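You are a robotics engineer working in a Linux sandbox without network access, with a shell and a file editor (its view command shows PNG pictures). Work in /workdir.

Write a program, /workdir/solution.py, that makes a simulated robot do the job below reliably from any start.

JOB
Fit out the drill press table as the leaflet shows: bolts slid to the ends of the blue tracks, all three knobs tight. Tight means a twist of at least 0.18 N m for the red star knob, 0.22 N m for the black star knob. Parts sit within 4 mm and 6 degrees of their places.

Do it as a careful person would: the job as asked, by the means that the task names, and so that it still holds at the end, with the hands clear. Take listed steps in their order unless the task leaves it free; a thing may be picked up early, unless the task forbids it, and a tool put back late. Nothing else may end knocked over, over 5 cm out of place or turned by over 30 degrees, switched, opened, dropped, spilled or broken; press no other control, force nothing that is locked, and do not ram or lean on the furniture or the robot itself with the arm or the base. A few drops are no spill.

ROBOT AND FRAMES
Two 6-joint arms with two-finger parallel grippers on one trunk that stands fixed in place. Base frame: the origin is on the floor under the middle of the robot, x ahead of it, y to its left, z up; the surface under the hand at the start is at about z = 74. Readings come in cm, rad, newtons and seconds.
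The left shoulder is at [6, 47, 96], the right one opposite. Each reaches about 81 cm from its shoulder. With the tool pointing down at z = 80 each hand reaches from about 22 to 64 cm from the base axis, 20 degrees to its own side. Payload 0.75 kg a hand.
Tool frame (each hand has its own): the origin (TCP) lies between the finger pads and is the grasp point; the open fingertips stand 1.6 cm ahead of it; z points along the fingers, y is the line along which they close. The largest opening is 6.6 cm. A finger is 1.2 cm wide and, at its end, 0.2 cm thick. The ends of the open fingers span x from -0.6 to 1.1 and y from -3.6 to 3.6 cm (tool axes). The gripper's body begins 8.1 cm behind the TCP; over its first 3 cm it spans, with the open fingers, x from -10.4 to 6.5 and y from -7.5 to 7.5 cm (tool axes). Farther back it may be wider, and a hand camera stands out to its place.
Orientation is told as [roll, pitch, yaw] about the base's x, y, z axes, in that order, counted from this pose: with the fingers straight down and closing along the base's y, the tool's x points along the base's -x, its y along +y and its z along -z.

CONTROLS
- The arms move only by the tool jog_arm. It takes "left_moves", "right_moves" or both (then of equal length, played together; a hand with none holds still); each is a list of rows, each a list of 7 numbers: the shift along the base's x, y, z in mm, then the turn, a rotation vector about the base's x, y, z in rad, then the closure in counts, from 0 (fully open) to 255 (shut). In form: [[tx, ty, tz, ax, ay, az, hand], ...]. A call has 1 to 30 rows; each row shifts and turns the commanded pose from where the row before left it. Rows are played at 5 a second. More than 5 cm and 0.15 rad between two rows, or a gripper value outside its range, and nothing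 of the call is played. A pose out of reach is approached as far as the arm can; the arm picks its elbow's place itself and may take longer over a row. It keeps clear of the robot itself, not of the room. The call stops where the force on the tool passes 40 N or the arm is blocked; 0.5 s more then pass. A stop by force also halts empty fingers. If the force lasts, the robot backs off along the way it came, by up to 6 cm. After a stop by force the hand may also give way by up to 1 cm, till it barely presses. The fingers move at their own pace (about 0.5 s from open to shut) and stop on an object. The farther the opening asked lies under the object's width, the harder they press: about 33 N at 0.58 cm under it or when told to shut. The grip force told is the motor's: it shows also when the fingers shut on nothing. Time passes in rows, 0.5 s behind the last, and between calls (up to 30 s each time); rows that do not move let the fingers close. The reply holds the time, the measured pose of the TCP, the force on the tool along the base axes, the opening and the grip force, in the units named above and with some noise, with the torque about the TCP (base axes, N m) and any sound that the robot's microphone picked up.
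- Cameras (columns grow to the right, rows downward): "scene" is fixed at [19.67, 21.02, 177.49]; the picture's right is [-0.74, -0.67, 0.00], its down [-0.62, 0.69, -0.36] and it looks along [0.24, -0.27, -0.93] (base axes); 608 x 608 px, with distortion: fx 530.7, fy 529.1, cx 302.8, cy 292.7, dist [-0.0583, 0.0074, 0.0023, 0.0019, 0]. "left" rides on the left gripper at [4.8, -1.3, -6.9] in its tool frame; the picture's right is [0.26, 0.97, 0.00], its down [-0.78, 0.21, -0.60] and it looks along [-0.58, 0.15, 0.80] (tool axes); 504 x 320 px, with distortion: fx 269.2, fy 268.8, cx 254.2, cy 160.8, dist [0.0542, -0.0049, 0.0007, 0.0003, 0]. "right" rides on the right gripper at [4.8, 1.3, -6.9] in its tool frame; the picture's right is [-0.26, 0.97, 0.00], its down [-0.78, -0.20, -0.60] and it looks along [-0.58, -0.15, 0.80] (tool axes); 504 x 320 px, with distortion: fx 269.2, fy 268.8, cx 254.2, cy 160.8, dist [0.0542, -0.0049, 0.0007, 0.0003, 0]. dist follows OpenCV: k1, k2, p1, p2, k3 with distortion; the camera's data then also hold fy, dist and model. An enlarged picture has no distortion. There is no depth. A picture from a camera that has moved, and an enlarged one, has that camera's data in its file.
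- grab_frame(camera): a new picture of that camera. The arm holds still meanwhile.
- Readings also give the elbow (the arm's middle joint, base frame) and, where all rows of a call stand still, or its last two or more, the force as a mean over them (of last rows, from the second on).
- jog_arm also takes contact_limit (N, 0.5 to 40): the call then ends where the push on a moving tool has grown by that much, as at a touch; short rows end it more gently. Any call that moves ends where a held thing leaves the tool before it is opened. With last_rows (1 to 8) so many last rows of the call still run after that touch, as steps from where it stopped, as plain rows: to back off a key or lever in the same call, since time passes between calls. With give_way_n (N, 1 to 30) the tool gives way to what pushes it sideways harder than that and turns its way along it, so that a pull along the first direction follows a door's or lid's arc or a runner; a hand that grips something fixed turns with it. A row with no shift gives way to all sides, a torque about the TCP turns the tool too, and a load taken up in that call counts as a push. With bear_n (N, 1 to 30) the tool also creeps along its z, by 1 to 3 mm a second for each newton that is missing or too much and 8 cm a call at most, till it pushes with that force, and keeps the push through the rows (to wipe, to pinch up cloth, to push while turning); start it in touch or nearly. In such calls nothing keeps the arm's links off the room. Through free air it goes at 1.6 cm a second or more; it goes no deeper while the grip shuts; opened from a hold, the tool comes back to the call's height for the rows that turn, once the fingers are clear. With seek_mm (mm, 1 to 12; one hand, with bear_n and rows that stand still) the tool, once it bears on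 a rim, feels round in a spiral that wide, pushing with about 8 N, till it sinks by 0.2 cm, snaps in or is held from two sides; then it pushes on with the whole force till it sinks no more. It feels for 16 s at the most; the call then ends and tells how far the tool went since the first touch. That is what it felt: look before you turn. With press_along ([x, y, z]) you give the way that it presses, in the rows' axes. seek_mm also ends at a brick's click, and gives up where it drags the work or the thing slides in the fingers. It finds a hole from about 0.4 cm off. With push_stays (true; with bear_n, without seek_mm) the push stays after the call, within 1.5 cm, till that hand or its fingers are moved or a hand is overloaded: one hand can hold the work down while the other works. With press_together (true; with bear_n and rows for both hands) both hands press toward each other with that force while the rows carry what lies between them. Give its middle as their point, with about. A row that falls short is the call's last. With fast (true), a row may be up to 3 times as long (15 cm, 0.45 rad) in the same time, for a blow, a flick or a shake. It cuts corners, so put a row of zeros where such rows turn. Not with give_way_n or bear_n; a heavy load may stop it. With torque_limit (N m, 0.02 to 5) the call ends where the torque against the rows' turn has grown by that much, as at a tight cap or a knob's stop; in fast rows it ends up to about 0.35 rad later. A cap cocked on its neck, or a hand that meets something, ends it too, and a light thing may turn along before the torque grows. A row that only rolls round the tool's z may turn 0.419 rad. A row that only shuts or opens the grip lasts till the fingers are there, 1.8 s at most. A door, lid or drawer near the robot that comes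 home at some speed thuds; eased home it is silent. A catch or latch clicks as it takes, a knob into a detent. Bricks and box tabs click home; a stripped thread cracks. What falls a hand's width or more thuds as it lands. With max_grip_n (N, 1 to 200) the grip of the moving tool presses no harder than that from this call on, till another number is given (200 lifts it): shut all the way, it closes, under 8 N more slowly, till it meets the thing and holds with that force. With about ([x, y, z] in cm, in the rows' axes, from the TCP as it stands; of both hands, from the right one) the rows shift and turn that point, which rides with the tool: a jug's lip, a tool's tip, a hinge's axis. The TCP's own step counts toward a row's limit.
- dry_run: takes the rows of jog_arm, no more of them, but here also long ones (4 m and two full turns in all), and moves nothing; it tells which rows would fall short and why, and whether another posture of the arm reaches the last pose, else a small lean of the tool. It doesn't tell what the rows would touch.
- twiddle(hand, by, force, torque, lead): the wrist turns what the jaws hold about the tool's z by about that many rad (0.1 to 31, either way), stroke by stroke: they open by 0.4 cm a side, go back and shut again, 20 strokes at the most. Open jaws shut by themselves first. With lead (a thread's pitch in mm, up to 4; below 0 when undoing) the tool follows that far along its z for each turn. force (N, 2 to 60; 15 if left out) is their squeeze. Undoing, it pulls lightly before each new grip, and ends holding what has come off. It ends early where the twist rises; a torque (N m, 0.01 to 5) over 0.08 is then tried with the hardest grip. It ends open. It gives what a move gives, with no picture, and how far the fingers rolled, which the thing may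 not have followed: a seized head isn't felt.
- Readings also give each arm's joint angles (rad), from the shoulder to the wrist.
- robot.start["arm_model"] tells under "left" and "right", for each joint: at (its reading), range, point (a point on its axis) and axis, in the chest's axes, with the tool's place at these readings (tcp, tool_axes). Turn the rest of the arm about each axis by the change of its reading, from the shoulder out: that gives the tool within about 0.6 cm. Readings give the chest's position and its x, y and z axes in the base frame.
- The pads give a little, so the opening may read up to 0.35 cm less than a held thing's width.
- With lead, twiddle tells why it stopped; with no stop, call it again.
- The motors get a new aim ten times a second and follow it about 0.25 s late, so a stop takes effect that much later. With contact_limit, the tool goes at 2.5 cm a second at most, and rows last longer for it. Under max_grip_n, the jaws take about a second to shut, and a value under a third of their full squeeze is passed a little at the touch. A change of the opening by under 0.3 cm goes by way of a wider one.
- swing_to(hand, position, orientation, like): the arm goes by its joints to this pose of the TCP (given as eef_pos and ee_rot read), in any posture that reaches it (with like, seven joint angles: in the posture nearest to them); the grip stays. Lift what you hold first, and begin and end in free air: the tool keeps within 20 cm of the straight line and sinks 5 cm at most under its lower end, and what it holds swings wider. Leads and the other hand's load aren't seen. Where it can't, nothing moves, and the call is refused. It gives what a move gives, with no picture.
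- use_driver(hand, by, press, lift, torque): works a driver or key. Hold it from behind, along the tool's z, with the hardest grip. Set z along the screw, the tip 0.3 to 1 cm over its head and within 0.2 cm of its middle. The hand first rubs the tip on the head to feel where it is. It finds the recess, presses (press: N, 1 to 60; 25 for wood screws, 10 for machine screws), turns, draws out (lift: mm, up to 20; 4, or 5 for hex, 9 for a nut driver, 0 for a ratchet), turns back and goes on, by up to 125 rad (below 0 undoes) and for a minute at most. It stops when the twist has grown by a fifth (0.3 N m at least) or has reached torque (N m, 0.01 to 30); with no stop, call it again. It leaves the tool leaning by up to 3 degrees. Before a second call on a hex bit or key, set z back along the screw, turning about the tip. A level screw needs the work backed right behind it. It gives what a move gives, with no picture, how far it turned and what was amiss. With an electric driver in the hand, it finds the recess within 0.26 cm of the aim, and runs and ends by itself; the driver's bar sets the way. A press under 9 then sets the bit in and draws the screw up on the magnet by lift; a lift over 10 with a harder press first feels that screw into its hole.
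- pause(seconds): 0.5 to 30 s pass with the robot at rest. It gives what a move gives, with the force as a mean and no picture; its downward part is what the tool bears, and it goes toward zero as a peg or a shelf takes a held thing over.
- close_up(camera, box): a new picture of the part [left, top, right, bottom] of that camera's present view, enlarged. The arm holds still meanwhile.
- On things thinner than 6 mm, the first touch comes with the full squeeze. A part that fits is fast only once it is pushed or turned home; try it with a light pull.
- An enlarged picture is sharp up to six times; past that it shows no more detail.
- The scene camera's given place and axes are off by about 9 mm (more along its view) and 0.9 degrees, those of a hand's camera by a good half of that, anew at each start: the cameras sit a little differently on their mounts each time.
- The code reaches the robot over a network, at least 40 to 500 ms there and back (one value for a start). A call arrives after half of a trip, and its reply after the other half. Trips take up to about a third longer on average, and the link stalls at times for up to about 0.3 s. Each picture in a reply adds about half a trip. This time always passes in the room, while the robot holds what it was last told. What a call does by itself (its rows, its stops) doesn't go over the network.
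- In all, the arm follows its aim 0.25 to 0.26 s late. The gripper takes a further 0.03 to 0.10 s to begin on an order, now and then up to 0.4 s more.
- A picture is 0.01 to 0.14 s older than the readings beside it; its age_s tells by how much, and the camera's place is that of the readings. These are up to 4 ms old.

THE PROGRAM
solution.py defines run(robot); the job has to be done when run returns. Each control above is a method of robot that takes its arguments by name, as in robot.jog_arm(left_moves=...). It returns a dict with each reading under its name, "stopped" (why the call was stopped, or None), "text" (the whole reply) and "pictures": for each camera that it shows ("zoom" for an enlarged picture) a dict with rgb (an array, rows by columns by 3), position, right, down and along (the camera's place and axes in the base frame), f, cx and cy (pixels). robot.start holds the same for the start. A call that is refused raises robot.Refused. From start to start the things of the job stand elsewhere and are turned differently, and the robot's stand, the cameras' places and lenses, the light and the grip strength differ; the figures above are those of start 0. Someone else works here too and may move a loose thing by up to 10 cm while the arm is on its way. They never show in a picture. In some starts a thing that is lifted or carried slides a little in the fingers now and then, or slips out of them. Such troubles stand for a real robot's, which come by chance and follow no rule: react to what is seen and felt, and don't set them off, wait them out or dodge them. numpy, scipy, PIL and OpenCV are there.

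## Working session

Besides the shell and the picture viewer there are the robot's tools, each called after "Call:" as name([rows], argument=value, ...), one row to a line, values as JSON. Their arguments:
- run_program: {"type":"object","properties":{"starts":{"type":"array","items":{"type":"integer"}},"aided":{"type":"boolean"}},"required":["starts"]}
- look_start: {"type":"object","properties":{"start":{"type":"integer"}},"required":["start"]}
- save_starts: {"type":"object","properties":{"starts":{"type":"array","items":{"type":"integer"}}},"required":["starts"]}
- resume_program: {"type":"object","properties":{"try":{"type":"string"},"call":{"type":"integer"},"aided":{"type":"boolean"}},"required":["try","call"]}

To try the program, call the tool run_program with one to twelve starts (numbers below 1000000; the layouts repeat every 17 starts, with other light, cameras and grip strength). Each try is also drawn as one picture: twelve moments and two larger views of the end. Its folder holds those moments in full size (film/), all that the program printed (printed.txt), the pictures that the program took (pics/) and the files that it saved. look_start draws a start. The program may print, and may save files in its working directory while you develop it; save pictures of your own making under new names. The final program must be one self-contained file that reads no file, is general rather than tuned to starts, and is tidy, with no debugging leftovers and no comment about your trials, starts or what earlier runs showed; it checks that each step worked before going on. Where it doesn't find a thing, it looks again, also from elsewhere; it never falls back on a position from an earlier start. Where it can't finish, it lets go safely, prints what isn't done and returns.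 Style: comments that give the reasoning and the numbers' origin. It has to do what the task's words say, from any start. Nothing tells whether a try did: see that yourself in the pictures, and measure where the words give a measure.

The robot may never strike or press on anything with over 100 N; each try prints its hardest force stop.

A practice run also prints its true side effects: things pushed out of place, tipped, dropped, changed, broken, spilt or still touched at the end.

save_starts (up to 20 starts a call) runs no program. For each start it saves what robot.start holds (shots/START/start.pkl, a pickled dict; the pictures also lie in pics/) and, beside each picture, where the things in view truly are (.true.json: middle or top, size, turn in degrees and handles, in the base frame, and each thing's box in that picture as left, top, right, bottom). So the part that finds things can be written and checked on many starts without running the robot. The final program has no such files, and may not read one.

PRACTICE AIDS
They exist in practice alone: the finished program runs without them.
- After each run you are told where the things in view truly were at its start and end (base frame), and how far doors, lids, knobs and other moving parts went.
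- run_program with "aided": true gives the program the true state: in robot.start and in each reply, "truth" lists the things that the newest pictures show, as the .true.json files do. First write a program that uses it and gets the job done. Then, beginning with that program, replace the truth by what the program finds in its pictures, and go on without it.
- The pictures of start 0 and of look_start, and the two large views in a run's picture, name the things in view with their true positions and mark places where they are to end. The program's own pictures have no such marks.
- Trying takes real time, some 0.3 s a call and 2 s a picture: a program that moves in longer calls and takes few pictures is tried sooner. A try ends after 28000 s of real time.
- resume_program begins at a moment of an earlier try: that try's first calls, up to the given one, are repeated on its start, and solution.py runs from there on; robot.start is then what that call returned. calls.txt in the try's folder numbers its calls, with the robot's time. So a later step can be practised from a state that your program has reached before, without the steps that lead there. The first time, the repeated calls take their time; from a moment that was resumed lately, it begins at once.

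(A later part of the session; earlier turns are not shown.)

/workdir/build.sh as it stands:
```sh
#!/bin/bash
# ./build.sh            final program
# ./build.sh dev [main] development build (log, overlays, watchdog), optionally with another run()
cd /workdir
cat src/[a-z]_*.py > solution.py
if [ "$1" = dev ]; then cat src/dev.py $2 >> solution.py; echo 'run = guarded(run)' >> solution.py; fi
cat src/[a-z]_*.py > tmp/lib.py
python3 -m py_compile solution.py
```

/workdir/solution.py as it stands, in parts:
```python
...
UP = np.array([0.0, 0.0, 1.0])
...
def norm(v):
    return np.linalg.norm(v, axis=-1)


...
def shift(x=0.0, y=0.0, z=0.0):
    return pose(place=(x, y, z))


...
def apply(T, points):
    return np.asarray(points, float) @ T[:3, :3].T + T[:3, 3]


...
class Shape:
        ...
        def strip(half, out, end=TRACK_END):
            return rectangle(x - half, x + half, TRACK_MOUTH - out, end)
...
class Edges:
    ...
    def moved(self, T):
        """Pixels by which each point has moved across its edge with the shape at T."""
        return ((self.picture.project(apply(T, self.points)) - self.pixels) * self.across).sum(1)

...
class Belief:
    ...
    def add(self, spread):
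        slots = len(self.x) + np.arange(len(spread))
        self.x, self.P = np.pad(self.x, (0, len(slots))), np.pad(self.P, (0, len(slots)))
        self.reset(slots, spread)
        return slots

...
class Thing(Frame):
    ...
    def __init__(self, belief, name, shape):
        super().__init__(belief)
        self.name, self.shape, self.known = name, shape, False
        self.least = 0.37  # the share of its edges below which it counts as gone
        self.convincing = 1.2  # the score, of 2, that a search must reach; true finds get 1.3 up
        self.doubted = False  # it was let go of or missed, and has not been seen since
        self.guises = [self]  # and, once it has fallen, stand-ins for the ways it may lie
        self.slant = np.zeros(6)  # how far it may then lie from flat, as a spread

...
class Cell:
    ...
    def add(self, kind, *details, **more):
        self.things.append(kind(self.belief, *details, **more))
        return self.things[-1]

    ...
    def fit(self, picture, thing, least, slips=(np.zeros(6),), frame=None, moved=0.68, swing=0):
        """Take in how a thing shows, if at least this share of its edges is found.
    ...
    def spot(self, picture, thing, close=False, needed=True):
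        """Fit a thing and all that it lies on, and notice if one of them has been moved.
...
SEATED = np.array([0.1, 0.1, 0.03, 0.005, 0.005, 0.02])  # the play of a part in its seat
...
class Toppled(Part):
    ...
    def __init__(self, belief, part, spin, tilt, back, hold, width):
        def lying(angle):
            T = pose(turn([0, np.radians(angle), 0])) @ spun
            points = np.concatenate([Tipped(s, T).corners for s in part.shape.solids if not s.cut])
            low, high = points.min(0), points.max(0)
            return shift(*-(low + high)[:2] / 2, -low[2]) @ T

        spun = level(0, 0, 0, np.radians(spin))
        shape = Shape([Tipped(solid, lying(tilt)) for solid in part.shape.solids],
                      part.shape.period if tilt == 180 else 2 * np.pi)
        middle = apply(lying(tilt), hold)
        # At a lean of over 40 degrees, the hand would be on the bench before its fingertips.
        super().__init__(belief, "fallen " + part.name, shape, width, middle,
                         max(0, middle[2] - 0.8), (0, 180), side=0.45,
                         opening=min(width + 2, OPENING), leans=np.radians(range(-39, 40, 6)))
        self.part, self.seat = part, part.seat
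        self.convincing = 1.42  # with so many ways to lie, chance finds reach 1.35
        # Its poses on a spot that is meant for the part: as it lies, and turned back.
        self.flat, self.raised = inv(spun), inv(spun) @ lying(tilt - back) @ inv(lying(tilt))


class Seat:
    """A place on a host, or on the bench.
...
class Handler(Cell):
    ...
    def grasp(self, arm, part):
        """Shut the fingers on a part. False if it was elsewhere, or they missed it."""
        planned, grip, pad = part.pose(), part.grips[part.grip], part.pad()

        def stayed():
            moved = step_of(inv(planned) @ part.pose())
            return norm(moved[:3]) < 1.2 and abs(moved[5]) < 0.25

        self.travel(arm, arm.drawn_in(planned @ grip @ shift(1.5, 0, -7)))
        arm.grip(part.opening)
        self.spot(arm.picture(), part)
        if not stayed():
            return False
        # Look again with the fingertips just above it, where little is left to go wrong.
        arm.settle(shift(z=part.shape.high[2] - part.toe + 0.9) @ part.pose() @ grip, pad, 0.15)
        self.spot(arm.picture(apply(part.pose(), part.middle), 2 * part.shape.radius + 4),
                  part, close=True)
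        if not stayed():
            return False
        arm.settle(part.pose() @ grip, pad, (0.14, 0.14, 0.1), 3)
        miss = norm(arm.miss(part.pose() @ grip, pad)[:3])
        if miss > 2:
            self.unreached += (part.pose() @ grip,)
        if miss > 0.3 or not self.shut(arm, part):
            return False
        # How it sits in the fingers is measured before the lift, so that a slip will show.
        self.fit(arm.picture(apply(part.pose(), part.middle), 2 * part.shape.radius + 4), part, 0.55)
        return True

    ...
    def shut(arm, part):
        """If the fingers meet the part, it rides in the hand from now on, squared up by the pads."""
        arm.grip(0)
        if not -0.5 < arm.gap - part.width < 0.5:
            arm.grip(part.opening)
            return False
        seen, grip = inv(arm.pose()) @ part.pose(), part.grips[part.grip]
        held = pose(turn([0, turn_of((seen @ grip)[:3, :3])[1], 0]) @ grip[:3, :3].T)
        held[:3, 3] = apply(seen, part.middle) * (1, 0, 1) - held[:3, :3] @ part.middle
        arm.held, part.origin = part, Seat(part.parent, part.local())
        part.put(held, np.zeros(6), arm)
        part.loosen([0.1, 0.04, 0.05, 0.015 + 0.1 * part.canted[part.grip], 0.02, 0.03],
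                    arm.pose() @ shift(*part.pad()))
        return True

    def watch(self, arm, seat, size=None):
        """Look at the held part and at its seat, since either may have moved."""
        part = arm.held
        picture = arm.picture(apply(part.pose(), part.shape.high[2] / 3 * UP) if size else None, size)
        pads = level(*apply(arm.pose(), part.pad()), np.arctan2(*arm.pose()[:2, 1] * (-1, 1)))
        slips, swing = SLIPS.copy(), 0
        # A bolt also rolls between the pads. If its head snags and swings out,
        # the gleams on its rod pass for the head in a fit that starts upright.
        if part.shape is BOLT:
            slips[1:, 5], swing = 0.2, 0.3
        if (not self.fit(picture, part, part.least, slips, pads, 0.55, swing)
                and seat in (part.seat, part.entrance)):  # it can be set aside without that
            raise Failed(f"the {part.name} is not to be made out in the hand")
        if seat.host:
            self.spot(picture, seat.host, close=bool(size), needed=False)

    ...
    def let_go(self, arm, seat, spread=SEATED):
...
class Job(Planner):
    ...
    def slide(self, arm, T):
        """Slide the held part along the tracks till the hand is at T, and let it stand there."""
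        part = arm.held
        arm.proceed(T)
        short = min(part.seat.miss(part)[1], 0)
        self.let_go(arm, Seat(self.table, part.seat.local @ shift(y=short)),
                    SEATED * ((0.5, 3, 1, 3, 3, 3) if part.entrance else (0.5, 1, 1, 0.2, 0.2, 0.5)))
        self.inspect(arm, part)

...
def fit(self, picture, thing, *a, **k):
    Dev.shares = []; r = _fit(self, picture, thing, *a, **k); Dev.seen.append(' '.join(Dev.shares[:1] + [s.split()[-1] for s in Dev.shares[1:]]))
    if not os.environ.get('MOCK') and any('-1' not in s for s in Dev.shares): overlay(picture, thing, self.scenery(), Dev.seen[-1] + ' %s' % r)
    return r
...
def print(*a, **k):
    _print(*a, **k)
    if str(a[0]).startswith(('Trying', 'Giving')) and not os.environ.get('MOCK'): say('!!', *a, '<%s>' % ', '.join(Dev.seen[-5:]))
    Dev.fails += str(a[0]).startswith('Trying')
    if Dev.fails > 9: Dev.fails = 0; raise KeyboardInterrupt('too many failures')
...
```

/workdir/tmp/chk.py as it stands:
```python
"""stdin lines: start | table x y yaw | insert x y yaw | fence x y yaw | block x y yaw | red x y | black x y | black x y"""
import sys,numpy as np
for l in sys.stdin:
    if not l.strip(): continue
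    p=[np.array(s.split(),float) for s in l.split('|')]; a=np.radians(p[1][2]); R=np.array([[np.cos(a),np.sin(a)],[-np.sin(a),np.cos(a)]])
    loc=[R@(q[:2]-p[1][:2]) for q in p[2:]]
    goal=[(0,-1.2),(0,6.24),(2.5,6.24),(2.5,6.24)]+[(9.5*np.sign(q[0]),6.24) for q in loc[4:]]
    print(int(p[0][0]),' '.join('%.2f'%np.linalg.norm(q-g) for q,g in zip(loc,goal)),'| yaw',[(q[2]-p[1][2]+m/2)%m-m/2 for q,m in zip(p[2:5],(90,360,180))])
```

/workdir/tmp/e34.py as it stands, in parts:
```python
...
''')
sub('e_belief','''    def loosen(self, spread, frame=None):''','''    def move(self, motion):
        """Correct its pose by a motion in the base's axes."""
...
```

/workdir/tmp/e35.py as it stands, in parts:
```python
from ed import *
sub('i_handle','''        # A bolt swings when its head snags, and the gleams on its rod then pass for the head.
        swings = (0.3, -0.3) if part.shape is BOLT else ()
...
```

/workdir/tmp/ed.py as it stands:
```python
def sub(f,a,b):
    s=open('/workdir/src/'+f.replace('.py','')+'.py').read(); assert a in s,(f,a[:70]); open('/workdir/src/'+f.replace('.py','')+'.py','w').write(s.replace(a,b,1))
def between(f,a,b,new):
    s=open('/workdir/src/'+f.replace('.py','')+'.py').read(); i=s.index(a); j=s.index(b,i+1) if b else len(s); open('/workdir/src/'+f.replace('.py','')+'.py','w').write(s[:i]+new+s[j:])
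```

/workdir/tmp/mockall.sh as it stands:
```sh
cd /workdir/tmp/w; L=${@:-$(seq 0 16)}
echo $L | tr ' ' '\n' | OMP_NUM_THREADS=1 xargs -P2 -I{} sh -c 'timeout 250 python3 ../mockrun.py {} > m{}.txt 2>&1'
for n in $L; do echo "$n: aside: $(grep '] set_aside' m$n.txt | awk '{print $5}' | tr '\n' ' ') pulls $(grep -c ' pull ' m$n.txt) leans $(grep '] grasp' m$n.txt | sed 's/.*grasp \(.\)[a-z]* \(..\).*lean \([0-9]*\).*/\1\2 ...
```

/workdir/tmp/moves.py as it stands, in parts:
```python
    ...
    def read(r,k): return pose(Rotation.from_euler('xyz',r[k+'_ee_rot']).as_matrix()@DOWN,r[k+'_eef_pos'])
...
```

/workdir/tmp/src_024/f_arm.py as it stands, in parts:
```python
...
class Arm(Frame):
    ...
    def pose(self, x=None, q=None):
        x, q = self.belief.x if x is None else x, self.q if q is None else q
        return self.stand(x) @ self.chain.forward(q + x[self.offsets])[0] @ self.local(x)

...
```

```bash
cd /workdir && PYTHONPATH=tmp python3 - <<'EOF'
from ed import *
sub('e_belief','# the score, of 2, that a search must reach; true finds get 1.3 up','# of 2: a search needs well over half of the edges and colours')
sub('i_handle','# with so many ways to lie, chance finds reach 1.35','# higher, as one of its many ways to lie may fit by chance')
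EOF
./build.sh dev && bash tmp/mockall.sh 9 14; grep -c '!!' tmp/w/m9.txt tmp/w/m14.txt; cp -r src tmp/src_025; ./build.sh; wc solution.py; awk 'length>100{print FILENAME": "FNR": "length}' solution.py; python3 -m pyflakes solution.py 2>&1 | head; grep -n -i 'trial\|start [0-9]\|earlier run\|debug\|truth\|open(\|pickle\|TODO' solution.py | cut -c1-140; sed -n 1,50p solution.py
```

```text
9: aside: bel bel bel knob knob  pulls 1 leans lin0 rta25 rbo10 lbo18 lbo10 rbo0 rbo0 lin0 lfe0 rwa0 lwa10 rwa0 rbl0 lbl0 rbl0 lst0 rre0 lre0   end; pictures
14: aside: knob knob bel block  pulls 1 leans rbl0 rre0 lta0 rbo31 rbo18 rbo10 rbo0 lin18 lfe18 rfe0 rwa0 rwa0 rbl0 rbl0 lst0 rst0 rre0   end; pictures
tmp/w/m9.txt:0
tmp/w/m14.txt:0
  2620  16002 130027 solution.py
solution.py: 1820: 101
solution.py: 1825: 101
solution.py: 1842: 102
solution.py: 2329: 101
python3.13: No module named pyflakes
928:        self.trim, self.trials = np.zeros(6), 0  # learnt for the commands, from so many glides
1023:        self.way, self.trim, self.trials = np.zeros(6), np.zeros(6), 0
1087:            self.trials = min(self.trials + 1, 3)
1088:            self.trim = np.clip(self.trim + (self.goal - self.q) / (self.trials + 0.15),
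1722:    A part meets it entry cm above the place, and is clearly in trial cm further
1726:    def __init__(self, host, local, entry=0.0, ground=0.0, trial=0.5, upright=False):
1728:        self.entry, self.ground, self.trial = entry, ground, trial
1884:            depth = min(seat.entry - end + 0.1, seat.trial)
1890:                if depth < seat.trial:
2155:                               BLOCK_ROOF, trial=1.15)
"""Fit out the drill press table: bolts, insert, fence, washers, knobs, stop block.

The arms are soft and read some degrees off, while the fits leave about a
millimetre. So nothing is placed by the readings alone:
- Every part has a model of solids. Its edges are matched to the pictures, and
  one Kalman filter holds the parts' poses, the joints' offsets and the
  cameras' mounts.
- The joints stick. So moves are made in joint space, each command leading its
  joint by its friction, and fine moves keep all joints sliding to the end.
- The table is first slid to a place where the hands reach all of its seats.

Lengths are in cm and angles in rad. A pose is a 4 x 4 matrix.
"""
import contextlib
import functools
import itertools

import cv2
import numpy as np
from scipy import ndimage
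from scipy.spatial import ConvexHull, cKDTree
from scipy.spatial.transform import Rotation

BENCH = 74.0  # height of the bench top, from the task
UP = np.array([0.0, 0.0, 1.0])
DOWN = np.diag([-1.0, 1.0, -1.0])  # the tool's axes at zero roll, pitch and yaw


class Failed(Exception):
    """A step did not work; the message says what was found."""


class Lost(Failed):
    """A thing is not where it was thought to be."""

    def __init__(self, thing):
        super().__init__(f"the {thing.name} is not where it was")
        thing.doubted = True


# ---------------------------------------------------------------- poses

def norm(v):
    return np.linalg.norm(v, axis=-1)


def unit(v):
    return np.asarray(v, float) / (norm(v)[..., None] + 1e-12)
```

```bash
cd /workdir && sed -n '1820p;1825p;1842p;2329p' solution.py && PYTHONPATH=tmp python3 - <<'EOF'
from ed import *
sub('i_handle','''        self.fit(arm.picture(apply(part.pose(), part.middle), 2 * part.shape.radius + 4), part, 0.55)
''','''        self.fit(close_up(), part, 0.55)
''')
sub('i_handle','''        self.spot(arm.picture(apply(part.pose(), part.middle), 2 * part.shape.radius + 4),
                  part, close=True)
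''','''        self.spot(close_up(), part, close=True)
''')
sub('i_handle','''            return norm(moved[:3]) < 1.2 and abs(moved[5]) < 0.25

''','''            return norm(moved[:3]) < 1.2 and abs(moved[5]) < 0.25

        def close_up():
            return arm.picture(apply(part.pose(), part.middle), 2 * part.shape.radius + 4)

''')
sub('i_handle','"""If the fingers meet the part, it rides in the hand from now on, squared up by the pads."""','"""If the fingers meet the part, it now rides in the hand, squared up by the pads."""')
sub('i_handle','''        part = arm.held
        picture = arm.picture(apply(part.pose(), part.shape.high[2] / 3 * UP) if size else None, size)
''','''        part = arm.held
        middle = apply(part.pose(), part.shape.high[2] / 3 * UP)
        picture = arm.picture(middle, size) if size else arm.picture()
''')
sub('k_job','''        self.let_go(arm, Seat(self.table, part.seat.local @ shift(y=short)),
                    SEATED * ((0.5, 3, 1, 3, 3, 3) if part.entrance else (0.5, 1, 1, 0.2, 0.2, 0.5)))
''','''        play = (0.5, 3, 1, 3, 3, 3) if part.entrance else (0.5, 1, 1, 0.2, 0.2, 0.5)
        self.let_go(arm, Seat(self.table, part.seat.local @ shift(y=short)), SEATED * play)
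''')
s=open('src/f_arm.py').read().replace('self.trials','self.glides'); open('src/f_arm.py','w').write(s)
EOF
cat build.sh; ./build.sh dev && bash tmp/mockall.sh 11 12; grep -c '!!' tmp/w/m11.txt tmp/w/m12.txt; rm -rf tmp/src_025; cp -r src tmp/src_025; ./build.sh; awk 'length>100{print FILENAME": "FNR": "length}' solution.py; python3 - <<'EOF'
import ast,re,builtins
s=open('/workdir/solution.py').read(); t=ast.parse(s)
names=set()
for n in ast.walk(t):
    if isinstance(n,(ast.FunctionDef,ast.ClassDef)): names.add(n.name)
for n in t.body:
    if isinstance(n,ast.Assign): names|={x.id for y in n.targets for x in ast.walk(y) if isinstance(x,ast.Name)}
print('unused',[n for n in names if len(re.findall(r'\b%s\b'%n,s))<2]); print('3+ blanks',len(re.findall(r'\n\n\n\n',s)),[m.start() for m in re.finditer(r'[^\n]\n\n?# -----',s)])
import importlib.util as u; sp=u.spec_from_file_location('sol','/workdir/solution.py'); m=u.module_from_spec(sp); sp.loader.exec_module(m); print(m.run)
st={x.id for x in ast.walk(t) if isinstance(x,ast.Name) and isinstance(x.ctx,ast.Store)}|{a.arg for a in ast.walk(t) if isinstance(a,ast.arg)}|names
print('undefined',{x.id for x in ast.walk(t) if isinstance(x,ast.Name)}-st-set(dir(builtins))-set(dir(m)))
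EOF
cd tmp/w && OMP_NUM_THREADS=1 timeout 200 python3 ../mockrun.py 15 | tail -3
```

```text
        self.fit(arm.picture(apply(part.pose(), part.middle), 2 * part.shape.radius + 4), part, 0.55)
        """If the fingers meet the part, it rides in the hand from now on, squared up by the pads."""
        picture = arm.picture(apply(part.pose(), part.shape.high[2] / 3 * UP) if size else None, size)
                    SEATED * ((0.5, 3, 1, 3, 3, 3) if part.entrance else (0.5, 1, 1, 0.2, 0.2, 0.5)))
#!/bin/bash
# ./build.sh            final program
# ./build.sh dev [main] development build (log, overlays, watchdog), optionally with another run()
cd /workdir
cat src/[a-z]_*.py > solution.py
if [ "$1" = dev ]; then cat src/dev.py $2 >> solution.py; echo 'run = guarded(run)' >> solution.py; fi
cat src/[a-z]_*.py > tmp/lib.py
python3 -m py_compile solution.py
11: aside: bel block knob  pulls 1 leans lta18 rbo25 rbo18 rbo0 rbo0 lin25 lfe18 rfe0 rwa0 rwa0 rbl0 rbl0 lst10 rst0 rre25 rre0   end; pictures
12: aside: bel block  pulls 1 leans lta25 rbo10 rbo0 rbo31 rbo25 lin18 lfe11 rfe0 rwa10 rwa10 rbl0 rbl0 lst0 rst0 rre0   end; pictures
tmp/w/m11.txt:0
tmp/w/m12.txt:0
unused []
3+ blanks 2 [17789, 37564, 60151]
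<function run at 0x7f4c4bb40040>
undefined {'trouble'}
All parts are in place and the knobs are tight.
```

```bash
cd /workdir && python3 - <<'EOF'
import glob,re
fs=sorted(glob.glob('src/[a-z]_*.py'))
for f in fs:
    s=open(f).read().strip('\n')+('\n' if f==fs[-1] else '\n\n\n'); open(f,'w').write(s)
EOF
./build.sh; python3 - <<'EOF'
import re
s=open('/workdir/solution.py').read(); print(len(re.findall(r'\n\n\n\n',s)),[m.start() for m in re.finditer(r'[^\n]\n\n?# -----',s)], 'Dev' in s)
EOF
rm -rf tmp/src_025; cp -r src tmp/src_025; cp solution.py tmp/solution_025.py; tail -12 solution.py
```

```text
0 [] False
                self.park(arm)


def run(robot):
    job = Job(robot)
    try:
        job.do()
    except (Failed, robot.Refused) as trouble:
        print(f"Giving up: {trouble}.")
    job.withdraw()
    print("Not done: " + ", ".join(part.name for part in job.undone) if job.undone
          else "All parts are in place and the knobs are tight.")
```

Call:
run_program(starts=[512,513,515,517,518,519,521,522,523,524,525,526], aided=false)

```text
start 512: the program ran to its end; ended at 1746 s after 862 calls; force stops 0; side effects: none; picture: runs/025_start512/film.png
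truly, at the start (base frame, cm): drill press table middle [49.2, 22.6, 75.2], turned 100.0 degrees; square insert middle [60.9, 50.2, 74.7], turned 161.0 degrees; cherry fence middle [40.9, 59.8, 76.8], turned -109.0 degrees; stop block middle [30.0, 32.7, 75.9], turned 53.0 degrees; track bolt middle [42.4, -3.6, 77.2], turned -110.0 degrees; wide washer middle [39.0, -13.0, 76.3], turned -110.0 degrees; track bolt middle [40.7, -8.3, 77.2], turned -110.0 degrees; wide washer middle [37.3, -17.7, 76.3], turned -110.0 degrees; red star knob middle [26.6, -28.7, 75.1], turned -161.0 degrees; black star knob middle [33.3, 6.1, 75.1], turned -82.0 degrees; black star knob middle [53.9, -6.4, 75.1], turned 71.0 degrees; hardware board middle [39.8, -10.7, 75.1], turned -110.0 degrees
truly, at the end (base frame, cm): drill press table middle [32.3, 15.7, 75.2], turned 99.0 degrees; square insert middle [33.6, 15.9, 75.7], turned 99.0 degrees; cherry fence middle [26.2, 14.7, 79.2], turned 99.0 degrees; stop block middle [25.7, 17.2, 79.3], turned 99.0 degrees; wide washer middle [27.6, 26.6, 76.5], turned 149.0 degrees; wide washer middle [27.7, 5.3, 80.1], turned -85.0 degrees; red star knob middle [25.8, 17.1, 82.3], turned -165.0 degrees; black star knob middle [24.6, 24.0, 81.1], turned -152.0 degrees; black star knob middle [27.8, 5.3, 81.3], turned 66.0 degrees; oak tool handle middle [44.5, -70.6, 80.5], turned -90.0 degrees; maple tool handle middle [44.5, -76.2, 80.5], turned -90.0 degrees; ebony tool handle middle [44.5, -81.8, 80.5], turned -90.0 degrees; drying board middle [44.5, -79.0, 74.8], turned -90.0 degrees; padauk tool handle middle [44.5, -87.4, 80.5], turned -90.0 degrees
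Trying again: the washer is not to be made out in the hand.
Trying again: the fence has slid back.
All parts are in place and the knobs are tight.

start 513: the program ran to its end; ended at 1612 s after 815 calls; force stops 0; side effects: none; picture: runs/025_start513/film.png
truly, at the start (base frame, cm): drill press table middle [47.8, 10.3, 75.2], turned -109.0 degrees; square insert middle [36.5, 49.5, 74.7], turned 48.0 degrees; cherry fence middle [54.6, 34.8, 76.8], turned -165.0 degrees; stop block middle [51.7, 47.0, 75.9], turned 110.0 degrees; track bolt middle [52.5, -10.5, 77.2], turned -90.0 degrees; wide washer middle [52.5, -20.5, 76.3], turned -90.0 degrees; track bolt middle [52.5, -15.5, 77.2], turned -90.0 degrees; wide washer middle [52.5, -25.5, 76.3], turned -90.0 degrees; red star knob middle [43.5, -28.8, 75.1], turned -26.0 degrees; black star knob middle [69.5, -23.9, 75.1], turned 111.0 degrees; black star knob middle [31.0, -17.9, 75.1], turned -41.0 degrees; hardware board middle [52.5, -18.0, 75.1], turned -90.0 degrees
truly, at the end (base frame, cm): drill press table middle [37.7, -2.9, 75.2], turned -104.0 degrees; square insert middle [36.5, -2.6, 75.7], turned -14.0 degrees; cherry fence middle [43.8, -4.4, 79.2], turned -104.0 degrees; stop block middle [43.3, -6.9, 79.3], turned 76.0 degrees; wide washer middle [46.1, 4.8, 80.1], turned 5.0 degrees; wide washer middle [41.5, -13.7, 80.1], turned -76.0 degrees; red star knob middle [43.2, -6.8, 82.3], turned -9.0 degrees; black star knob middle [41.4, -13.6, 81.3], turned 124.0 degrees; black star knob middle [46.1, 4.8, 81.3], turned -15.0 degrees; oak tool handle middle [49.5, -75.6, 80.5], turned -90.0 degrees; maple tool handle middle [49.5, -81.2, 80.5],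 turned -90.0 degrees; ebony tool handle middle [49.5, -86.8, 80.5], turned -90.0 degrees; drying board middle [49.5, -84.0, 74.8], turned -90.0 degrees; padauk tool handle middle [49.5, -92.4, 80.5], turned -90.0 degrees
Trying again: the black knob is not where it was.
Trying again: the table is not where it was.
All parts are in place and the knobs are tight.

start 515: the program ran to its end; ended at 1892 s after 770 calls; force stops 0; side effects: none; picture: runs/025_start515/film.png
truly, at the start (base frame, cm): drill press table middle [55.0, -4.1, 75.2], turned -94.0 degrees; square insert middle [50.4, 34.4, 74.7], turned -140.0 degrees; cherry fence middle [41.4, 18.0, 76.8], turned -8.0 degrees; stop block middle [60.4, 21.7, 75.9], turned -163.0 degrees; track bolt middle [46.6, -23.3, 77.2], turned -90.0 degrees; wide washer middle [46.7, -33.3, 76.3], turned -90.0 degrees; track bolt middle [46.7, -28.3, 77.2], turned -90.0 degrees; wide washer middle [46.7, -38.3, 76.3], turned -90.0 degrees; red star knob middle [36.0, -9.6, 75.1], turned -38.0 degrees; black star knob middle [38.1, -40.7, 75.1], turned 111.0 degrees; black star knob middle [44.9, -44.6, 75.1], turned 6.0 degrees; hardware board middle [46.7, -30.8, 75.1], turned -90.0 degrees
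truly, at the end (base frame, cm): drill press table middle [38.4, -2.2, 75.2], turned -91.0 degrees; square insert middle [37.2, -2.2, 75.7], turned 89.0 degrees; cherry fence middle [44.6, -2.3, 79.2], turned -91.0 degrees; stop block middle [44.6, -4.7, 79.3], turned 89.0 degrees; wide washer middle [44.5, -11.8, 80.1], turned -43.0 degrees; red star knob middle [44.5, -4.8, 82.3], turned 4.0 degrees; black star knob middle [44.8, 7.2, 81.3], turned 115.0 degrees; black star knob middle [44.4, -11.8, 81.3], turned -6.0 degrees; oak tool handle middle [49.5, -90.6, 80.5], turned -90.0 degrees; maple tool handle middle [49.5, -96.2, 80.5], turned -90.0 degrees
Trying again: the right camera does not show its fingers.
Trying again: the insert is not where it was.
All parts are in place and the knobs are tight.

start 517: the program ran to its end; ended at 1588 s after 773 calls; force stops 1, the hardest at 40 N; side effects: none; picture: runs/025_start517/film.png
truly, at the start (base frame, cm): drill press table middle [53.5, 0.0, 75.2], turned -91.0 degrees; square insert middle [56.0, 41.4, 74.7], turned 128.0 degrees; cherry fence middle [46.3, 20.2, 76.8], turned -170.0 degrees; stop block middle [63.9, 32.2, 75.9], turned 177.0 degrees; track bolt middle [54.0, -21.5, 77.2], turned -72.0 degrees; wide washer middle [57.1, -31.0, 76.3], turned -72.0 degrees; track bolt middle [55.5, -26.2, 77.2], turned -72.0 degrees; wide washer middle [58.6, -35.7, 76.3], turned -72.0 degrees; red star knob middle [40.5, -17.9, 75.1], turned -91.0 degrees; black star knob middle [42.1, -35.0, 75.1], turned -133.0 degrees; black star knob middle [30.6, -30.0, 75.1], turned 142.0 degrees; hardware board middle [56.3, -28.6, 75.1], turned -72.0 degrees
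truly, at the end (base frame, cm): drill press table middle [35.7, -2.2, 75.2], turned -93.0 degrees; square insert middle [34.6, -2.1, 75.7], turned -3.0 degrees; cherry fence middle [42.0, -2.5, 79.2], turned -93.0 degrees; stop block middle [41.9, -4.9, 79.3], turned 87.0 degrees; wide washer middle [41.5, -12.0, 80.1], turned -50.0 degrees; red star knob middle [41.9, -5.0, 82.3], turned -177.0 degrees; black star knob middle [41.5, -12.0, 81.3], turned 167.0 degrees; black star knob middle [42.4, 7.0, 81.3], turned 144.0 degrees; oak tool handle middle [49.5, -85.6, 80.5], turned -90.0 degrees; maple tool handle middle [49.5, -91.2, 80.5], turned -90.0 degrees; ebony tool handle middle [49.5, -96.8, 80.5], turned -90.0 degrees; drying board middle [49.5, -94.0, 74.8], turned -90.0 degrees
Trying again: the black knob is not where it was.
All parts are in place and the knobs are tight.

start 518: the program ran to its end; ended at 1729 s after 846 calls; force stops 0; side effects: none; picture: runs/025_start518/film.png
truly, at the start (base frame, cm): drill press table middle [44.1, 12.9, 75.2], turned 121.0 degrees; square insert middle [36.0, 35.0, 74.7], turned 175.0 degrees; cherry fence middle [55.5, 36.7, 76.8], turned -3.0 degrees; stop block middle [48.1, 53.7, 75.9], turned -165.0 degrees; track bolt middle [57.4, -8.8, 77.2], turned -92.0 degrees; wide washer middle [57.0, -18.8, 76.3], turned -92.0 degrees; track bolt middle [57.2, -13.8, 77.2], turned -92.0 degrees; wide washer middle [56.8, -23.8, 76.3], turned -92.0 degrees; red star knob middle [49.5, -37.3, 75.1], turned 137.0 degrees; black star knob middle [39.0, -14.8, 75.1], turned -146.0 degrees; black star knob middle [47.4, -23.3, 75.1], turned 49.0 degrees; hardware board middle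 [57.1, -16.3, 75.1], turned -92.0 degrees
truly, at the end (base frame, cm): drill press table middle [37.3, 3.6, 75.2], turned 121.0 degrees; square insert middle [38.4, 4.2, 75.7], turned 121.0 degrees; cherry fence middle [32.0, 0.4, 79.2], turned 121.0 degrees; stop block middle [30.8, 2.6, 79.3], turned 120.0 degrees; wide washer middle [27.1, 8.5, 80.1], turned -50.0 degrees; wide washer middle [36.8, -7.8, 80.1], turned -5.0 degrees; red star knob middle [30.7, 2.5, 82.3], turned 156.0 degrees; black star knob middle [27.2, 8.6, 81.3], turned -151.0 degrees; black star knob middle [36.9, -7.8, 81.3], turned 31.0 degrees; maple tool handle middle [49.5, -81.2, 80.5], turned -90.0 degrees; ebony tool handle middle [49.5, -86.8, 80.5], turned -90.0 degrees; drying board middle [49.5, -84.0, 74.8], turned -90.0 degrees; padauk tool handle middle [49.5, -92.4, 80.5], turned -90.0 degrees
Trying again: the right camera does not show its fingers.
Trying again: the right camera does not show its fingers.
Trying again: the right camera does not show its fingers.
Trying again: the right camera does not show its fingers.
All parts are in place and the knobs are tight.

start 519: the program ran to its end; ended at 1704 s after 834 calls; force stops 0; side effects: none; picture: runs/025_start519/film.png
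truly, at the start (base frame, cm): drill press table middle [45.0, 3.9, 75.2], turned 58.0 degrees; square insert middle [32.8, 25.8, 74.7], turned 72.0 degrees; cherry fence middle [53.4, 27.5, 76.8], turned -5.0 degrees; stop block middle [55.0, 41.9, 75.9], turned 5.0 degrees; track bolt middle [55.9, -18.5, 77.2], turned -91.0 degrees; wide washer middle [55.6, -28.5, 76.3], turned -91.0 degrees; track bolt middle [55.8, -23.5, 77.2], turned -91.0 degrees; wide washer middle [55.5, -33.5, 76.3], turned -91.0 degrees; red star knob middle [39.0, -27.3, 75.1], turned -67.0 degrees; black star knob middle [45.9, -29.6, 75.1], turned -5.0 degrees; black star knob middle [44.3, -39.9, 75.1], turned 148.0 degrees; hardware board middle [55.7, -26.0, 75.1], turned -91.0 degrees
truly, at the end (base frame, cm): drill press table middle [38.2, 7.4, 75.2], turned 61.0 degrees; square insert middle [39.3, 6.8, 75.7], turned 61.0 degrees; cherry fence middle [32.7, 10.4, 79.2], turned 61.0 degrees; stop block middle [33.9, 12.7, 79.3], turned 61.0 degrees; wide washer middle [28.1, 2.1, 80.1], turned -50.0 degrees; red star knob middle [33.9, 12.6, 82.3], turned -83.0 degrees; black star knob middle [37.3, 18.7, 81.3], turned -38.0 degrees; black star knob middle [28.2, 2.1, 81.3], turned 104.0 degrees; oak tool handle middle [49.5, -85.6, 80.5], turned -90.0 degrees; maple tool handle middle [49.5, -91.2, 80.5], turned -90.0 degrees
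Trying again: the insert is not where it was.
Trying again: the washer is not where it was.
All parts are in place and the knobs are tight.

start 521: the program ran to its end; ended at 1615 s after 854 calls; force stops 0; side effects: none; picture: runs/025_start521/film.png
truly, at the start (base frame, cm): drill press table middle [47.6, 1.9, 75.2], turned -166.0 degrees; square insert middle [38.9, 35.0, 74.7], turned 10.0 degrees; cherry fence middle [51.6, 22.6, 76.8], turned -162.0 degrees; stop block middle [57.4, 33.2, 75.9], turned 73.0 degrees; track bolt middle [47.5, -25.1, 77.2], turned -88.0 degrees; wide washer middle [47.9, -35.1, 76.3], turned -88.0 degrees; track bolt middle [47.7, -30.1, 77.2], turned -88.0 degrees; wide washer middle [48.1, -40.1, 76.3], turned -88.0 degrees; red star knob middle [61.9, -18.9, 75.1], turned -167.0 degrees; black star knob middle [30.4, -36.3, 75.1], turned 97.0 degrees; black star knob middle [38.1, -38.0, 75.1], turned 53.0 degrees; hardware board middle [47.8, -32.6, 75.1], turned -88.0 degrees
truly, at the end (base frame, cm): drill press table middle [40.0, -10.8, 75.2], turned -165.0 degrees; square insert middle [39.6, -9.6, 75.7], turned -75.0 degrees; cherry fence middle [41.6, -16.8, 79.2], turned -164.0 degrees; stop block middle [39.2, -17.5, 79.3], turned 16.0 degrees; wide washer middle [50.7, -14.2, 80.1], turned -59.0 degrees; wide washer middle [32.4, -19.3, 80.1], turned -16.0 degrees; red star knob middle [39.2, -17.4, 82.3], turned 54.0 degrees; black star knob middle [50.7, -14.2, 81.3], turned -58.0 degrees; black star knob middle [32.4, -19.2, 81.3], turned -3.0 degrees; oak tool handle middle [49.5, -85.6, 80.5], turned -90.0 degrees; maple tool handle middle [49.5, -91.2, 80.5], turned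 -90.0 degrees; ebony tool handle middle [49.5, -96.8, 80.5], turned -90.0 degrees
Trying again: the right camera does not show its fingers.
Trying again: the right camera does not show its fingers.
All parts are in place and the knobs are tight.

start 522: the program ran to its end; ended at 1415 s after 741 calls; force stops 0; side effects: none; picture: runs/025_start522/film.png
truly, at the start (base frame, cm): drill press table middle [51.6, -2.5, 75.2], turned 178.0 degrees; square insert middle [46.6, 21.3, 74.7], turned -99.0 degrees; cherry fence middle [62.1, 26.9, 76.8], turned 81.0 degrees; stop block middle [32.0, 23.7, 75.9], turned 47.0 degrees; track bolt middle [57.2, -20.6, 77.2], turned -64.0 degrees; wide washer middle [61.6, -29.6, 76.3], turned -64.0 degrees; track bolt middle [59.4, -25.1, 77.2], turned -64.0 degrees; wide washer middle [63.7, -34.1, 76.3], turned -64.0 degrees; red star knob middle [31.2, -22.9, 75.1], turned 175.0 degrees; black star knob middle [45.1, -43.3, 75.1], turned 93.0 degrees; black star knob middle [45.8, -23.2, 75.1], turned 176.0 degrees; hardware board middle [60.5, -27.4, 75.1], turned -64.0 degrees
truly, at the end (base frame, cm): drill press table middle [39.6, -8.4, 75.2], turned -178.0 degrees; square insert middle [39.5, -7.2, 75.7], turned -177.0 degrees; cherry fence middle [39.9, -14.6, 79.2], turned -178.0 degrees; stop block middle [37.5, -14.7, 79.3], turned 2.0 degrees; wide washer middle [30.4, -15.0, 80.1], turned -32.0 degrees; wide washer middle [48.0, -18.8, 74.1], turned 66.0 degrees; red star knob middle [37.4, -14.7, 82.3], turned 161.0 degrees; black star knob middle [49.3, -14.2, 81.2], turned -89.0 degrees; black star knob middle [30.4, -14.9, 81.3], turned 150.0 degrees; oak tool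 handle middle [49.5, -85.6, 80.5], turned -90.0 degrees; maple tool handle middle [49.5, -91.2, 80.5], turned -90.0 degrees
All parts are in place and the knobs are tight.

start 523: the program ran to its end; ended at 1593 s after 737 calls; force stops 0; side effects: dt table on the floor; dt fence on the floor; dt bolt0 on the floor; dt bolt1 on the floor; picture: runs/025_start523/film.png
truly, at the start (base frame, cm): drill press table middle [48.1, 8.1, 75.2], turned 79.0 degrees; square insert middle [61.4, 31.3, 74.7], turned 7.0 degrees; cherry fence middle [47.8, 42.3, 76.8], turned -96.0 degrees; stop block middle [39.2, 39.7, 75.9], turned 155.0 degrees; track bolt middle [58.2, -16.2, 77.2], turned -102.0 degrees; wide washer middle [56.1, -26.0, 76.3], turned -102.0 degrees; track bolt middle [57.1, -21.1, 77.2], turned -102.0 degrees; wide washer middle [55.0, -30.9, 76.3], turned -102.0 degrees; red star knob middle [35.3, -20.0, 75.1], turned 20.0 degrees; black star knob middle [44.9, -29.5, 75.1], turned 30.0 degrees; black star knob middle [39.0, -43.0, 75.1], turned -178.0 degrees; hardware board middle [56.6, -23.6, 75.1], turned -102.0 degrees
truly, at the end (base frame, cm): drill press table middle [39.4, -7.3, 1.2], turned 88.0 degrees; cherry fence middle [30.6, -7.9, 5.2], turned 110.0 degrees; stop block middle [39.2, 39.7, 75.9], turned 155.0 degrees; track bolt middle [34.5, 2.3, 4.3], turned -89.0 degrees; wide washer middle [56.1, -26.0, 76.3], turned -102.0 degrees; wide washer middle [55.0, -30.9, 76.3], turned -102.0 degrees; red star knob middle [47.6, -36.8, 75.1], turned 0.0 degrees; black star knob middle [41.5, -32.6, 75.1], turned 29.0 degrees; black star knob middle [39.0, -43.0, 75.1], turned -178.0 degrees; oak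 tool handle middle [54.5, -80.6, 80.5], turned -90.0 degrees; maple tool handle middle [54.5, -86.2, 80.5], turned -90.0 degrees
Trying again: the black knob is not where it was.
Trying again: the bolt is not to be made out in the hand.
Trying again: the table is not where it was.
Trying again: the table is not where it was.
Trying again: the table is not to be seen.
Trying again: the table is not to be seen.
Trying again: the table is not to be seen.
Trying again: the table is not to be seen.
Trying again: the table is not to be seen.
Trying again: the table is not to be seen.
Giving up: the table is not to be seen.
Not done: fence, washer, washer, black knob, black knob, stop block, red knob

start 524: the program ran to its end; ended at 1817 s after 946 calls; force stops 2, the hardest at 40 N; side effects: dt washer1 on the floor; picture: runs/025_start524/film.png
truly, at the start (base frame, cm): drill press table middle [48.3, 9.6, 75.2], turned -180.0 degrees; square insert middle [58.1, 43.6, 74.7], turned -126.0 degrees; cherry fence middle [64.3, 29.8, 76.8], turned -158.0 degrees; stop block middle [37.0, 36.1, 75.9], turned 125.0 degrees; track bolt middle [54.0, -20.5, 77.2], turned -66.0 degrees; wide washer middle [58.1, -29.7, 76.3], turned -66.0 degrees; track bolt middle [56.0, -25.1, 77.2], turned -66.0 degrees; wide washer middle [60.1, -34.3, 76.3], turned -66.0 degrees; red star knob middle [41.8, -5.4, 75.1], turned 44.0 degrees; black star knob middle [40.7, -16.6, 75.1], turned 170.0 degrees; black star knob middle [31.7, -31.2, 75.1], turned -131.0 degrees; oak tool handle middle [49.5, -85.6, 80.5], turned -90.0 degrees; maple tool handle middle [49.5, -91.2, 80.5], turned -90.0 degrees; drying board middle [49.5, -94.0, 74.8], turned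 -90.0 degrees
truly, at the end (base frame, cm): drill press table middle [36.9, -8.9, 75.2], turned -174.0 degrees; square insert middle [36.8, -7.7, 75.7], turned -174.0 degrees; cherry fence middle [37.6, -15.0, 79.2], turned -174.0 degrees; stop block middle [35.0, -15.2, 79.3], turned 5.0 degrees; red star knob middle [35.1, -15.3, 82.3], turned -80.0 degrees; black star knob middle [47.0, -14.1, 81.3], turned 157.0 degrees; black star knob middle [28.1, -16.0, 81.1], turned -152.0 degrees; oak tool handle middle [49.5, -85.6, 80.5], turned -90.0 degrees; maple tool handle middle [49.5, -91.2, 80.5], turned -90.0 degrees
Trying again: the black knob is not where it was.
Trying again: the fence is not where it was.
All parts are in place and the knobs are tight.

start 525: the program ran to its end; ended at 1635 s after 822 calls; force stops 0; side effects: none; picture: runs/025_start525/film.png
truly, at the start (base frame, cm): drill press table middle [51.4, -2.2, 75.2], turned -47.0 degrees; square insert middle [33.9, 40.5, 74.7], turned -90.0 degrees; cherry fence middle [54.9, 22.5, 76.8], turned 167.0 degrees; stop block middle [48.4, 38.5, 75.9], turned 125.0 degrees; track bolt middle [57.7, -24.9, 77.2], turned -99.0 degrees; wide washer middle [56.2, -34.8, 76.3], turned -99.0 degrees; track bolt middle [57.0, -29.8, 77.2], turned -99.0 degrees; wide washer middle [55.5, -39.7, 76.3], turned -99.0 degrees; red star knob middle [44.5, -24.2, 75.1], turned 177.0 degrees; black star knob middle [47.1, -44.3, 75.1], turned 81.0 degrees; hardware board middle [56.6, -32.3, 75.1], turned -99.0 degrees
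truly, at the end (base frame, cm): drill press table middle [40.7, -11.2, 75.2], turned -47.0 degrees; square insert middle [39.8, -12.1, 75.7], turned -137.0 degrees; cherry fence middle [45.2, -7.0, 79.2], turned -48.0 degrees; stop block middle [46.9, -8.7, 79.3], turned -48.0 degrees; wide washer middle [38.8, 0.1, 80.1], turned -82.0 degrees; wide washer middle [51.7, -14.0, 80.1], turned -71.0 degrees; red star knob middle [46.9, -8.8, 82.3], turned 168.0 degrees; black star knob middle [51.7, -13.9, 81.3], turned -148.0 degrees; black star knob middle [38.7, 0.0, 81.3], turned 163.0 degrees; oak tool handle middle [49.5, -90.6, 80.5], turned -90.0 degrees; maple tool handle middle [49.5, -96.2, 80.5], turned -90.0 degrees
All parts are in place and the knobs are tight.

start 526: the program ran to its end; ended at 1862 s after 785 calls; force stops 0; side effects: none; picture: runs/025_start526/film.png
truly, at the start (base frame, cm): drill press table middle [53.2, -0.1, 75.2], turned 170.0 degrees; square insert middle [41.4, 48.5, 74.7], turned 109.0 degrees; cherry fence middle [54.7, 23.3, 76.8], turned 179.0 degrees; stop block middle [31.7, 23.5, 75.9], turned -150.0 degrees; track bolt middle [58.7, -19.0, 77.2], turned -78.0 degrees; wide washer middle [60.7, -28.8, 76.3], turned -78.0 degrees; track bolt middle [59.7, -23.9, 77.2], turned -78.0 degrees; wide washer middle [61.7, -33.7, 76.3], turned -78.0 degrees; red star knob middle [46.0, -28.0, 75.1], turned -9.0 degrees; black star knob middle [28.3, -3.3, 75.1], turned 98.0 degrees; black star knob middle [41.1, -44.0, 75.1], turned 176.0 degrees; hardware board middle [60.2, -26.3, 75.1], turned -78.0 degrees
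truly, at the end (base frame, cm): drill press table middle [39.7, -10.8, 75.2], turned 171.0 degrees; square insert middle [40.0, -9.6, 75.7], turned -9.0 degrees; cherry fence middle [38.7, -17.0, 79.2], turned 171.0 degrees; stop block middle [36.1, -16.6, 79.3], turned 171.0 degrees; wide washer middle [29.3, -15.4, 80.1], turned -104.0 degrees; wide washer middle [48.1, -18.5, 80.1], turned -40.0 degrees; red star knob middle [36.2, -16.6, 82.3], turned -34.0 degrees; black star knob middle [29.3, -15.3, 81.3], turned 27.0 degrees; black star knob middle [48.1, -18.4, 81.3], turned -157.0 degrees; oak tool handle middle [49.5, -85.6, 80.5], turned -90.0 degrees; maple tool handle middle [49.5, -91.2, 80.5], turned -90.0 degrees; ebony tool handle middle [49.5, -96.8, 80.5], turned -90.0 degrees
All parts are in place and the knobs are tight.
```

```bash
cd /workdir; ls runs/025_start522/ runs/025_start522/film | tr '\n' ' '; ls runs/025_start522/pics | head -5; head -c 900 runs/025_start522/calls.txt; echo; cat tmp/mont.py; cat tmp/replay.py | head -40; for r in 512 522 524 523 517; do echo $r $(ls runs/025_start$r/pics/*.png | wc -l); grep -i 'stop\|left the' runs/025_start$r/calls.txt | cut -c1-150 | head -8; done
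```

```text
runs/025_start522/: calls.txt film film.png pics printed.txt solution.py  runs/025_start522/film: 00_0s.png 01_47s.png 02_84s.png 03_144s.png 04_227s.png 05_317s.png 06_495s.png 07_645s.png 08_813s.png 09_1005s.png 10_1175s.png 11_1415s.png 000_left.json
000_left.png
000_right.json
000_right.png
000_scene.json
1 0.8 s swing_to
2 7.4 s jog_arm
3 8.2 s jog_arm
4 8.9 s swing_to
5 14.5 s jog_arm
6 15.9 s jog_arm
7 15.9 s grab_frame
8 17.8 s jog_arm
9 17.9 s close_up
10 19.5 s jog_arm
11 20.9 s jog_arm
12 20.9 s grab_frame
13 23.0 s jog_arm
14 23.1 s close_up
15 24.7 s jog_arm
16 24.8 s grab_frame
17 27.8 s grab_frame
18 30.6 s close_up
19 31.5 s close_up
20 32.0 s close_up
21 32.4 s close_up
22 32.8 s close_up
23 33.2 s close_up
24 34.2 s swing_to
25 41.0 s jog_arm
26 41.9 s jog_arm
27 41.9 s grab_frame
28 43.6 s swing_to
29 46.6 s jog_arm
30 46.7 s grab_frame
31 47.8 s swing_to
32 53.2 s jog_arm
33 54.0 s swing_to
34 60.6 s jog_arm
35 61.5 s jog_arm
36 61.6 s grab_frame
37 63.1 s swing_to
38 66.1 s jog_arm
39 66.1 s grab_frame
40 71.6 s swing_to
41 77.0 s jog_arm
42 77.8 s swing_to
43 84.4 s jog_arm
44 85.7 s jog_arm
45 87.1 s jog_arm
46 87.1 s grab_frame
47 91.1 s jog_arm
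48 91.2 s close_up
49 9
import cv2, sys, numpy as np
def mont(files, cols, out, scale=1.0, labels=True):
    ims=[cv2.imread(f) if isinstance(f,str) else f for f in files]
    h=max(i.shape[0] for i in ims); w=max(i.shape[1] for i in ims)
    rows=(len(ims)+cols-1)//cols
    M=np.zeros((rows*h,cols*w,3),np.uint8)
    for k,i in enumerate(ims):
        i=i.copy()
        if labels and isinstance(files[k],str): cv2.putText(i,'/'.join(files[k].split('/')[-3:]).replace('/pics','').replace('.png',''),(3,14),0,0.5,(0,255,255),1)
        M[k//cols*h:k//cols*h+i.shape[0],k%cols*w:k%cols*w+i.shape[1]]=i
    if scale!=1: M=cv2.resize(M,None,fx=scale,fy=scale,interpolation=cv2.INTER_AREA)
    cv2.imwrite(out,M)
if __name__=='__main__':
    mont(sys.argv[4:],int(sys.argv[1]),sys.argv[3],float(sys.argv[2]))
"""A robot that serves a run's logged replies, from any call on."""
import pickle,json,glob,os,sys,numpy as np
from PIL import Image
def picture(f):
    d=json.load(open(f[:-4]+'.json')); d['rgb']=np.array(Image.open(f).convert('RGB')); return d
class End(BaseException): pass
class Replay:
    class Refused(Exception): pass
    def __init__(s,run,at=0):
        s.dir=glob.glob('/workdir/runs/%s'%run)[0]; s.log=pickle.load(open(s.dir+'/log.pkl','rb')); s.i=at
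        fs=sorted(glob.glob(s.dir+'/pics/*.png'),key=lambda f:int(os.path.basename(f).split('_')[0]))
        s.start=dict(s.log[0][2],text='',pictures={k:picture(s.dir+'/pics/000_%s.png'%k) for k in ('left','right','scene')})
        s.files=dict(zip([i for i,l in enumerate(s.log) if l[0] in ('grab_frame','close_up')],fs[3:]))
    def __getattr__(s,name):
        def call(**kw):
            if name in ('grab_frame','close_up'):
                nxt=[i for i in s.files if i>s.i]
                if not nxt: raise End()
                s.i=nxt[0]; return dict(s.log[s.i][2],text='',pictures={'zoom' if name=='close_up' else kw['camera']:picture(s.files[s.i])})
            if s.i+1>=len(s.log): raise End()
            if s.i+1 not in s.files: s.i+=1
            j=s.i
            while j in s.files: j-=1
            return dict(s.log[j][2],text='')
        return call
if __name__=='__main__':
    run=sys.argv[1]; R=Replay(run); src=open(R.dir+'/solution.py').read().split('# ================================================================ development only')[0]
    os.chdir(R.dir); g={'__name__':'sol'}; exec(src+open('/workdir/src/dev.py').read().replace("pickle.dump(Dev.log, open('log.pkl', 'wb'))","pass"),g); g['guarded'](g['run'])(R)
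512 185
522 170
524 221
523 206
517 176
```

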